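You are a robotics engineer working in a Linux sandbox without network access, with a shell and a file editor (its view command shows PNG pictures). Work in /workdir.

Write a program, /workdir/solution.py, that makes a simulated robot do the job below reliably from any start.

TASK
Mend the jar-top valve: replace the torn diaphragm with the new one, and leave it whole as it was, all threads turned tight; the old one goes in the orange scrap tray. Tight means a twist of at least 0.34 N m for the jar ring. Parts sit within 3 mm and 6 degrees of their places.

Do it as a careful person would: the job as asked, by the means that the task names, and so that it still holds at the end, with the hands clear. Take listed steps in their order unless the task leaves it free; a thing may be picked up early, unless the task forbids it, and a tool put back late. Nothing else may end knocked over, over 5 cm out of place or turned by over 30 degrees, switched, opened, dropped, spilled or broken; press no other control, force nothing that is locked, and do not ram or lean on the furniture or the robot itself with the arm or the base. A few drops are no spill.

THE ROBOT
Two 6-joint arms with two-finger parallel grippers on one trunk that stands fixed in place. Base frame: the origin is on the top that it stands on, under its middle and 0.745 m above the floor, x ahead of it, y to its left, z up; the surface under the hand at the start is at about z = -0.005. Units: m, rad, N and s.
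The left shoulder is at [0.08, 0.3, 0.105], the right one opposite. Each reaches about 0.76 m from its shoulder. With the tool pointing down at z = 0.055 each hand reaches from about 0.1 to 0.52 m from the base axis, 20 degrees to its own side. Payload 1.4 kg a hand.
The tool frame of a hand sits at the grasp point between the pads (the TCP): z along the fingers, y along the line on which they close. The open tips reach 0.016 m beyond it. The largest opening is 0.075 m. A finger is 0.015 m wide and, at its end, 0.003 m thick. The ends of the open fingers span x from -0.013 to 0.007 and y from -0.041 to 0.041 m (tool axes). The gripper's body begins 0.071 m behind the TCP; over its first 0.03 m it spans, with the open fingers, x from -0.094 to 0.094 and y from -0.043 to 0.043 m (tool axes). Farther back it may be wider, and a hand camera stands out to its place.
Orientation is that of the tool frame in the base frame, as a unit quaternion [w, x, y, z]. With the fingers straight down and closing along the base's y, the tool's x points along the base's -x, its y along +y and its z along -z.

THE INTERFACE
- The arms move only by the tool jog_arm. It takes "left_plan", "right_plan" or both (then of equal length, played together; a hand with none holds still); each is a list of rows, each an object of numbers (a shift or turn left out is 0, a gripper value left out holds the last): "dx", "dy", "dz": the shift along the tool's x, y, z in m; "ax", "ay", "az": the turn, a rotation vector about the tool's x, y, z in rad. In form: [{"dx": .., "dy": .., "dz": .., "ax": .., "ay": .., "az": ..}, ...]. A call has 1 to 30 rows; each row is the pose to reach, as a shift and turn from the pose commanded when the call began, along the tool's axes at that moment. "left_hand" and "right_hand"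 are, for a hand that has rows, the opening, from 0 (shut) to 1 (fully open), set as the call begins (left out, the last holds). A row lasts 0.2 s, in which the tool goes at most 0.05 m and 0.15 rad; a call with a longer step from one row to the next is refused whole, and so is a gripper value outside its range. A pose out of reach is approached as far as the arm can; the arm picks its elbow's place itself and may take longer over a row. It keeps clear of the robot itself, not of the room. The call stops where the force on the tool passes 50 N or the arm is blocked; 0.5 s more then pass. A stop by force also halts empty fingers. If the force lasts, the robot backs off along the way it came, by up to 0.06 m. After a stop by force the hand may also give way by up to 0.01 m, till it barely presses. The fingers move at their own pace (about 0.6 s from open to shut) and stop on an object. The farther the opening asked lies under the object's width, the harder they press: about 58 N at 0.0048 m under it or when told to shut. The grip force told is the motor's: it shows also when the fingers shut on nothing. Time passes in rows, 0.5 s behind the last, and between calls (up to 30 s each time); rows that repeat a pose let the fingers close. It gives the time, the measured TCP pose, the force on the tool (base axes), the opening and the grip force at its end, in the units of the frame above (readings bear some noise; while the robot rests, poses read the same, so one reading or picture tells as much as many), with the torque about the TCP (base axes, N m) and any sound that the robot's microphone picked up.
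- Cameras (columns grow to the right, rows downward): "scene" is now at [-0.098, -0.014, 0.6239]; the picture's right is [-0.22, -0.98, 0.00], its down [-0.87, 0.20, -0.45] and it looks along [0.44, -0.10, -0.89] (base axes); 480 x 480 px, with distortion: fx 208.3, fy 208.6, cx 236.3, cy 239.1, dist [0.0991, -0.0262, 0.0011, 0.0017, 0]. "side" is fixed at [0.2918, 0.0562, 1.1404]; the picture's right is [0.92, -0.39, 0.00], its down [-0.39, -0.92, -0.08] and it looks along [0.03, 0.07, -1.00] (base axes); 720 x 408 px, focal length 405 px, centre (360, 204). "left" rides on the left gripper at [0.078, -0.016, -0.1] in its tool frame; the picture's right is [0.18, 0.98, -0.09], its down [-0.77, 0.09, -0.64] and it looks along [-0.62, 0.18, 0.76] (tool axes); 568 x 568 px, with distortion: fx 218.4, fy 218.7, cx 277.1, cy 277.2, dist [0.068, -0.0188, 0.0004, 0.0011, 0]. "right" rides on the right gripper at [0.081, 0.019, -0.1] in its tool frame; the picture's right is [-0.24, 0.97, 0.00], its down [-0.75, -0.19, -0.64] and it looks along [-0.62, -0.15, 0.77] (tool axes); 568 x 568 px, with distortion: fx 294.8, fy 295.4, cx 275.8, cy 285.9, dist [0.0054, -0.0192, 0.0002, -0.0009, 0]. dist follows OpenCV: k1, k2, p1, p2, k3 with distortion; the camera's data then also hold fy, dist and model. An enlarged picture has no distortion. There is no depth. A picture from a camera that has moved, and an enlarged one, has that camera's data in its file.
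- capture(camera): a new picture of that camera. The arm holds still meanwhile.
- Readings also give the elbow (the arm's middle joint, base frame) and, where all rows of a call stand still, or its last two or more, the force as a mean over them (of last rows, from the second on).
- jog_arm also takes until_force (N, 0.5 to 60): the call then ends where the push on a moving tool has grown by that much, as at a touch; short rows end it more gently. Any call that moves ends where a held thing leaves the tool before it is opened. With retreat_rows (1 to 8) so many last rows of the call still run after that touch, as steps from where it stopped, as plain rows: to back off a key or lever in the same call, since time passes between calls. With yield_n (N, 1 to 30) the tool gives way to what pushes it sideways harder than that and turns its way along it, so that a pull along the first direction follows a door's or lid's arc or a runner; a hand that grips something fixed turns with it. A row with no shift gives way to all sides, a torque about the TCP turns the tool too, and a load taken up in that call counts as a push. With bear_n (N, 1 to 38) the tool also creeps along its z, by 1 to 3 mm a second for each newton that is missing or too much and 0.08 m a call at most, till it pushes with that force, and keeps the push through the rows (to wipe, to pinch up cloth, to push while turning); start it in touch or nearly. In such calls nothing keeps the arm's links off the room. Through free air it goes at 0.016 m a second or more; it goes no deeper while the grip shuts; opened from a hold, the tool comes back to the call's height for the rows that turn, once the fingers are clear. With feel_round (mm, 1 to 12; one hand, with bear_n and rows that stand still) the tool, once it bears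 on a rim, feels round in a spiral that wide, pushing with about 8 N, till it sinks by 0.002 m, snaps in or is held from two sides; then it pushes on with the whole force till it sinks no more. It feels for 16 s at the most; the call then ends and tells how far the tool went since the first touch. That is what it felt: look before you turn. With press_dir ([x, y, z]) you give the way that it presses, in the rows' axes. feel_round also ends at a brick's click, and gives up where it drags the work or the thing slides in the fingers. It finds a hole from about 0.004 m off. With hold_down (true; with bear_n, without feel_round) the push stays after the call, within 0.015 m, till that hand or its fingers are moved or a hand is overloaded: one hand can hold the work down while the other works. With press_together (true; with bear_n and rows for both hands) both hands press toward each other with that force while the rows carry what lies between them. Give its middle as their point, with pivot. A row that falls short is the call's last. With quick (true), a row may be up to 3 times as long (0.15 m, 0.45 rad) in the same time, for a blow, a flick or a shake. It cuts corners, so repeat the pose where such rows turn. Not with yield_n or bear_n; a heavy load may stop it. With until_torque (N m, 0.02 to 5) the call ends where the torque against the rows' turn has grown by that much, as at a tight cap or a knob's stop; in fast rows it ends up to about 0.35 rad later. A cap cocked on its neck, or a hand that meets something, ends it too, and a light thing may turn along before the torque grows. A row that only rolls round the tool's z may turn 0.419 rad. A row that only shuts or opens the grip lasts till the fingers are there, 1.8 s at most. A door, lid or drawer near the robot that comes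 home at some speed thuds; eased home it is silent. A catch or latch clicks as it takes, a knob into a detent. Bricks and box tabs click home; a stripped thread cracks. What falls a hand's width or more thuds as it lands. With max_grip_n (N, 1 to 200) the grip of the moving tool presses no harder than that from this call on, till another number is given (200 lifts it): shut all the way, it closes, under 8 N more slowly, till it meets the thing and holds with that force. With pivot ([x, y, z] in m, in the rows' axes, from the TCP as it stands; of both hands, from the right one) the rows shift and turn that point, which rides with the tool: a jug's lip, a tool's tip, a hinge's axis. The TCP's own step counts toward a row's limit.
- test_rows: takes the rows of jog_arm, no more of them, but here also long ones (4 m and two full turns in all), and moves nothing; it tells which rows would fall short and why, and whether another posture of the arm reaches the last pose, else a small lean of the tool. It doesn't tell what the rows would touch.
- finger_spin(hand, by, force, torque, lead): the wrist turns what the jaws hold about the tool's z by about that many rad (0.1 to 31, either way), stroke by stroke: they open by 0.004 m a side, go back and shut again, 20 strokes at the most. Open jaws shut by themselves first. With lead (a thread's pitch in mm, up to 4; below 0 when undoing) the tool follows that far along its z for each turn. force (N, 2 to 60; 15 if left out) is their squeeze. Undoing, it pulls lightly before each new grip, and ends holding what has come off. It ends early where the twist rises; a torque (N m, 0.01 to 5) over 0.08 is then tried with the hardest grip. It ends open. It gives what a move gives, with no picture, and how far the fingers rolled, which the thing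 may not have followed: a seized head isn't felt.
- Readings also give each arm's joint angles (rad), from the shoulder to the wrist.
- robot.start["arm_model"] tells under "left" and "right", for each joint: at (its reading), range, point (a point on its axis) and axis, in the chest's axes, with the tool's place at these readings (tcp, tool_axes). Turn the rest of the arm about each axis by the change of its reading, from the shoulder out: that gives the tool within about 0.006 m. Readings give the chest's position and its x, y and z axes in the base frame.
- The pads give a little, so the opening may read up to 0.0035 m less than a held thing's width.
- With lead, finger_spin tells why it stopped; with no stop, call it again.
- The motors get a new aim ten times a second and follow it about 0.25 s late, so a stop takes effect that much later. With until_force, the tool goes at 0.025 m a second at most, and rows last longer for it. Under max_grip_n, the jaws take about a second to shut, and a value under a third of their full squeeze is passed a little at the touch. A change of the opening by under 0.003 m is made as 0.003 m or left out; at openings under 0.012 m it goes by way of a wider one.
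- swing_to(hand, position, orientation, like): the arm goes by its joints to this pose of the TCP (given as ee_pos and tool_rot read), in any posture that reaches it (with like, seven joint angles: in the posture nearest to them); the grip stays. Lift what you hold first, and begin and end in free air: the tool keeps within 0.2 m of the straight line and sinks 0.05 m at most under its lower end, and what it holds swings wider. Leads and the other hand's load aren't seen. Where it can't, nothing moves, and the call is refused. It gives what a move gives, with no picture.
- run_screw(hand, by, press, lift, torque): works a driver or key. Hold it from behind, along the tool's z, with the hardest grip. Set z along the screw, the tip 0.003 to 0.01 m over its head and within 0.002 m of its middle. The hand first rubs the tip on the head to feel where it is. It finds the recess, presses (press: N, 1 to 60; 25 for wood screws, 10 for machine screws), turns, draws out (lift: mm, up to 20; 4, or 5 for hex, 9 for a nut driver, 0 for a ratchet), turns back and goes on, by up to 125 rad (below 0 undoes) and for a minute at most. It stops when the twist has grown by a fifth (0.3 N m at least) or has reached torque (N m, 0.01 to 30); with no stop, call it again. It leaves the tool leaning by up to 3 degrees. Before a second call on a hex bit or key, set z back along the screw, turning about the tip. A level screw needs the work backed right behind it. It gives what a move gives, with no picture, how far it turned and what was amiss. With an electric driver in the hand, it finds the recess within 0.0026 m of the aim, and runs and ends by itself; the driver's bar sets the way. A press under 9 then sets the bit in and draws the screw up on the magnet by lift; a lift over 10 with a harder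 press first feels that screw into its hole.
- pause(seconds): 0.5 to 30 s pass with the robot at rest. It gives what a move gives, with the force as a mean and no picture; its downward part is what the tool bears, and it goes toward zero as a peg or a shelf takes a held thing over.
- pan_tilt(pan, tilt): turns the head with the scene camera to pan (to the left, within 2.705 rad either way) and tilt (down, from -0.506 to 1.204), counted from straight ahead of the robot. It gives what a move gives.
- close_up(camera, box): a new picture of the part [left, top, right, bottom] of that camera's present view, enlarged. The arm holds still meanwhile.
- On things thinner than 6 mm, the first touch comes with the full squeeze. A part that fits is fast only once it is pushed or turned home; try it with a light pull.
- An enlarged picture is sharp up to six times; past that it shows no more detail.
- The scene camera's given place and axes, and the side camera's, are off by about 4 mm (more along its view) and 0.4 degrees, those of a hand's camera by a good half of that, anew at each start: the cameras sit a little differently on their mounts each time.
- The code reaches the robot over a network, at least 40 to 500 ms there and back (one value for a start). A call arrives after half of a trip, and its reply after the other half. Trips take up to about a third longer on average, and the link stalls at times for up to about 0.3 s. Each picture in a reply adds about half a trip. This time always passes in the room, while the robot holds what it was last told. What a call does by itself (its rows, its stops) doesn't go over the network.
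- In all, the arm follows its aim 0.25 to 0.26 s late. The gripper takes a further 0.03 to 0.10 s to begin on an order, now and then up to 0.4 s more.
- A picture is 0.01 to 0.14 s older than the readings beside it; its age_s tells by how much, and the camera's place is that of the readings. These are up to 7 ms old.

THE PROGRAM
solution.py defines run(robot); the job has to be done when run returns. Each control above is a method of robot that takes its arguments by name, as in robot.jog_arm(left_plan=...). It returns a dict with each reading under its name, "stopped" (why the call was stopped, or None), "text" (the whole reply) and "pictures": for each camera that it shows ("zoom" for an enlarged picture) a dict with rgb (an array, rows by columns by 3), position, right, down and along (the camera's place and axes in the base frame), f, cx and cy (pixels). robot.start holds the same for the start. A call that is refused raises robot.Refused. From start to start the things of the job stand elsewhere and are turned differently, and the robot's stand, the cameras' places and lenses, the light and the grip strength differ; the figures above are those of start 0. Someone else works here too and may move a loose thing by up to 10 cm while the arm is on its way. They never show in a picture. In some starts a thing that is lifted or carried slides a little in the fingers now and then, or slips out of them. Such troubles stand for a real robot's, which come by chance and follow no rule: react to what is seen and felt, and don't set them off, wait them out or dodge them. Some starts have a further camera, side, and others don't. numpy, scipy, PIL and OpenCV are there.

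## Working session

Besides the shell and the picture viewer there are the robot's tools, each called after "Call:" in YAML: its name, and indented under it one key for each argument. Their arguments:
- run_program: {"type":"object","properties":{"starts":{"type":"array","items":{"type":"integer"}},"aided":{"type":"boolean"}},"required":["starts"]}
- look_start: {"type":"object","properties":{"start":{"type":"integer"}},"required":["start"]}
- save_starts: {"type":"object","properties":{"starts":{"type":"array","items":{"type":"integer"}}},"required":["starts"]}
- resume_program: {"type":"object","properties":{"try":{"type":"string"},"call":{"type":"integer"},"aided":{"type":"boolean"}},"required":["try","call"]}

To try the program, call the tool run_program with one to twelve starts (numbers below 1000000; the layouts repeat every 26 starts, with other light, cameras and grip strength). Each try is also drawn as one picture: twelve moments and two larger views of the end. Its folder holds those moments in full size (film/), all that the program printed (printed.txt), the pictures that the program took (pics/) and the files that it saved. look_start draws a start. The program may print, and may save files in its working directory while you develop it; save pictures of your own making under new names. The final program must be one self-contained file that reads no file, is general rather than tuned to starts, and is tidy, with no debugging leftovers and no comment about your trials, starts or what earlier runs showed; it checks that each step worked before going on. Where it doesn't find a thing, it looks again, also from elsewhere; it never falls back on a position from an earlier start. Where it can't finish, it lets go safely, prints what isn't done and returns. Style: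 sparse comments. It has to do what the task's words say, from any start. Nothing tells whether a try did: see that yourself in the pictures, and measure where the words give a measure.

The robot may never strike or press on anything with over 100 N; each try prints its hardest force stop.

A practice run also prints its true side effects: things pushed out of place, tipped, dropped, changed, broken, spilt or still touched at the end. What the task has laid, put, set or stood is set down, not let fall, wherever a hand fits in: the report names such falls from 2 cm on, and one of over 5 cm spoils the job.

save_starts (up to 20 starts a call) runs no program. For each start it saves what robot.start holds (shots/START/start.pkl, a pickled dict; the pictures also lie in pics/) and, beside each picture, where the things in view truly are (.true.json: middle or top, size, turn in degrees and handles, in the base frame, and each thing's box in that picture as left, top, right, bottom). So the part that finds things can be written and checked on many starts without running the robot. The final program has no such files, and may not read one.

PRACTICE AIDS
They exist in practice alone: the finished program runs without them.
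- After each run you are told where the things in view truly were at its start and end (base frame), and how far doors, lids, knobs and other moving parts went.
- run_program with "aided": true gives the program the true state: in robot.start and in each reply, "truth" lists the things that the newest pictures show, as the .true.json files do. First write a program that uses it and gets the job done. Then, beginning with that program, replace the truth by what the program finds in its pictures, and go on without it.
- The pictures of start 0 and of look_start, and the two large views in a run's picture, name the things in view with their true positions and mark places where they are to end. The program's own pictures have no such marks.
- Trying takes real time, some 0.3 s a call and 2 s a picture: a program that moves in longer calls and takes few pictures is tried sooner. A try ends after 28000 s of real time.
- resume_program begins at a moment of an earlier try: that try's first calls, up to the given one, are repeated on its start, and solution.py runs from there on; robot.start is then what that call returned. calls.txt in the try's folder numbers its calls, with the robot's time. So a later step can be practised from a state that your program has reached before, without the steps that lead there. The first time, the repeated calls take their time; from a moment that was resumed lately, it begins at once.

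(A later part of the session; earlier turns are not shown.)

View /tmp/a.png

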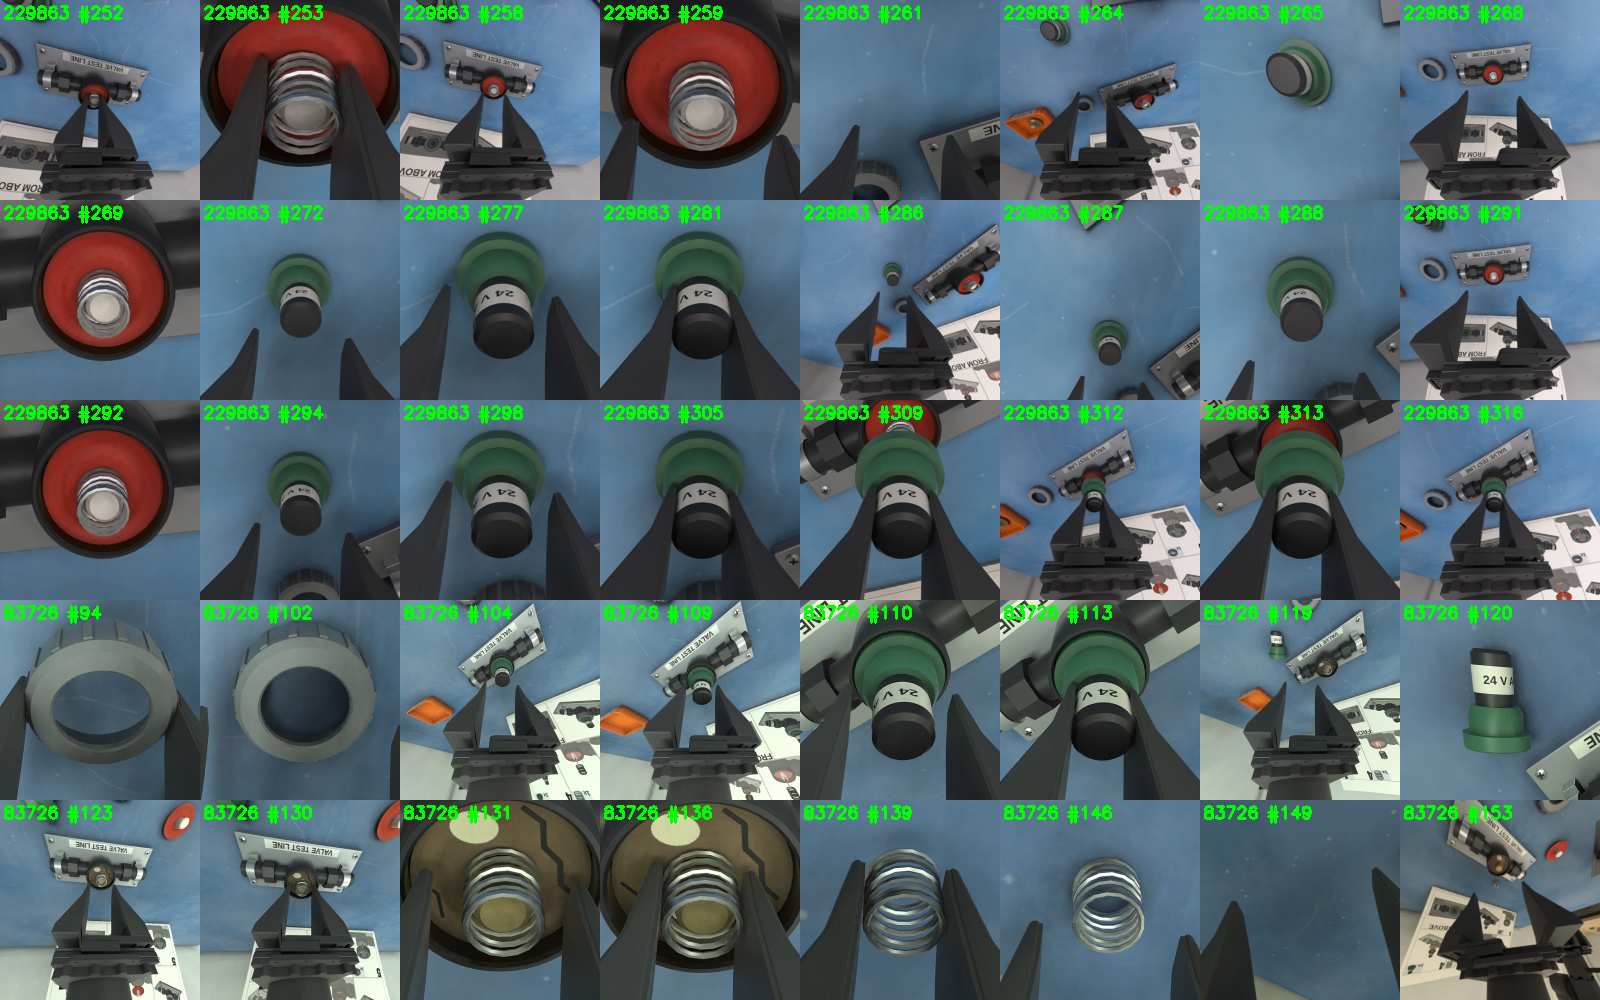

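View /tmp/ends.png

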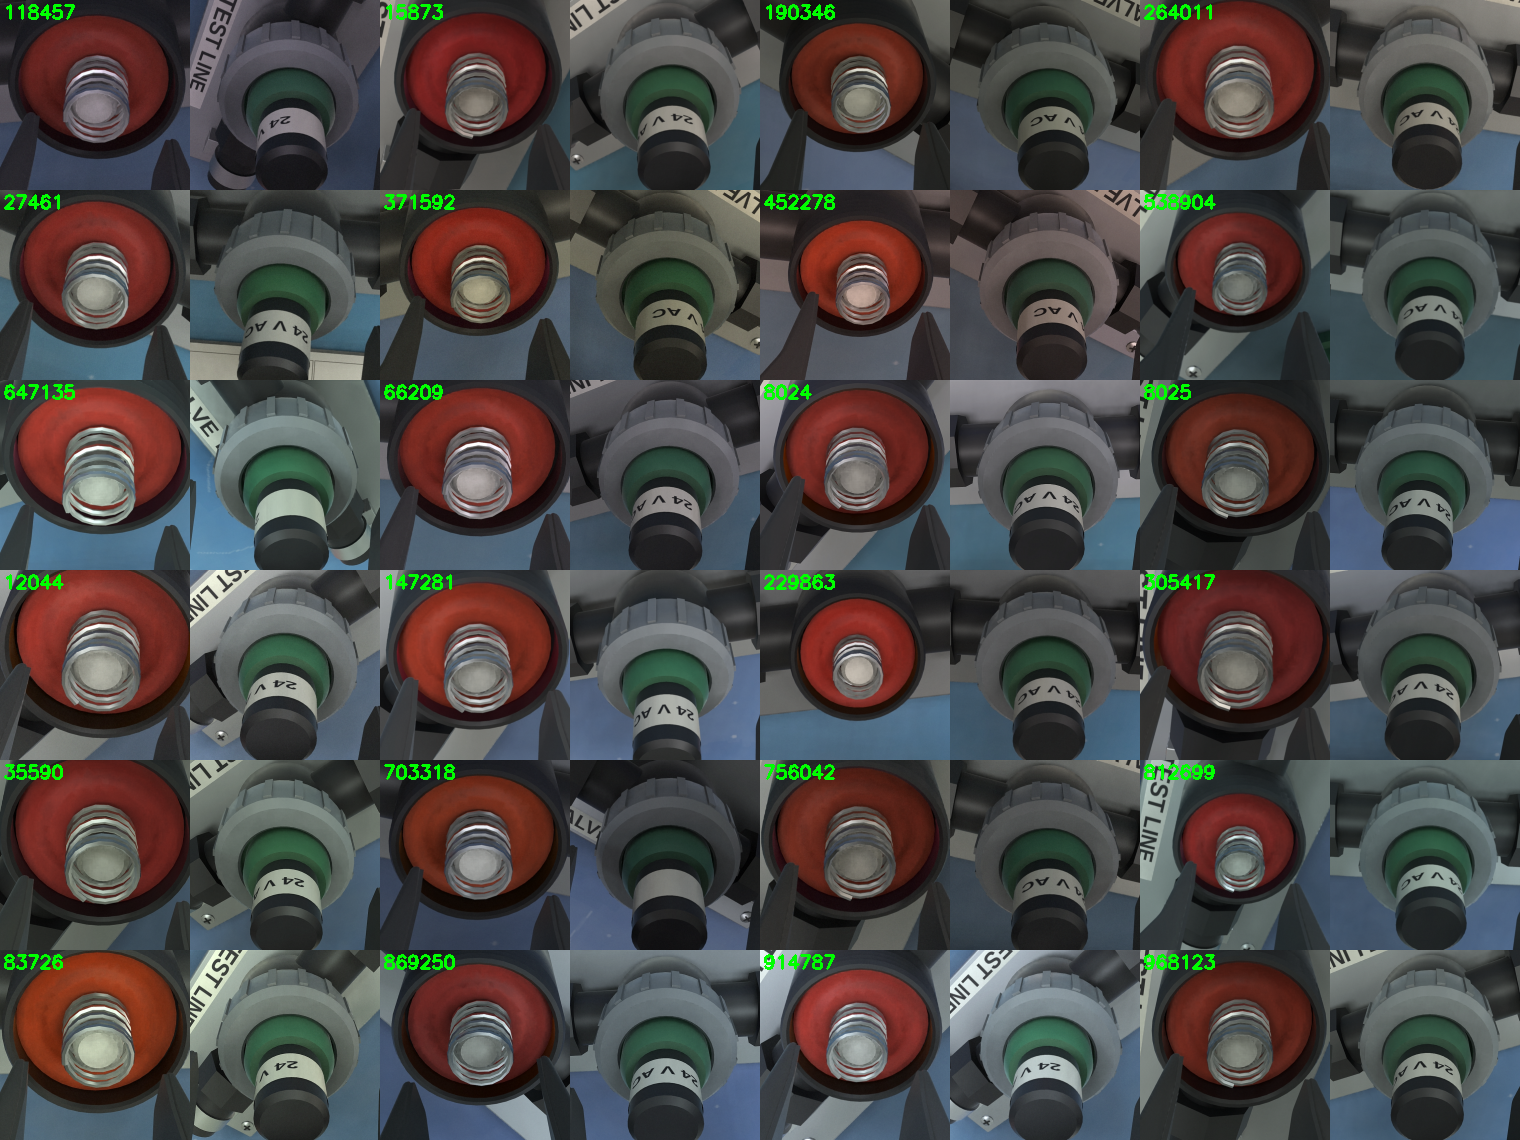

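```bash
cd /workdir && cmp solution.py dev/final_v3.py && echo same && grep -nE "truth|open\(['\"]|imwrite|pickle|print\(" solution.py; python3 -m py_compile solution.py && echo ok
```

```text
same
1798:        print("The bonnet's label is not turned back to where it faced.")
1862:                print(f"The {arm.side} hand is not drawn back: {trouble}.")
1876:        print(f"Stopped: {trouble}. Not done: {'; '.join(undone)}.")
ok
```

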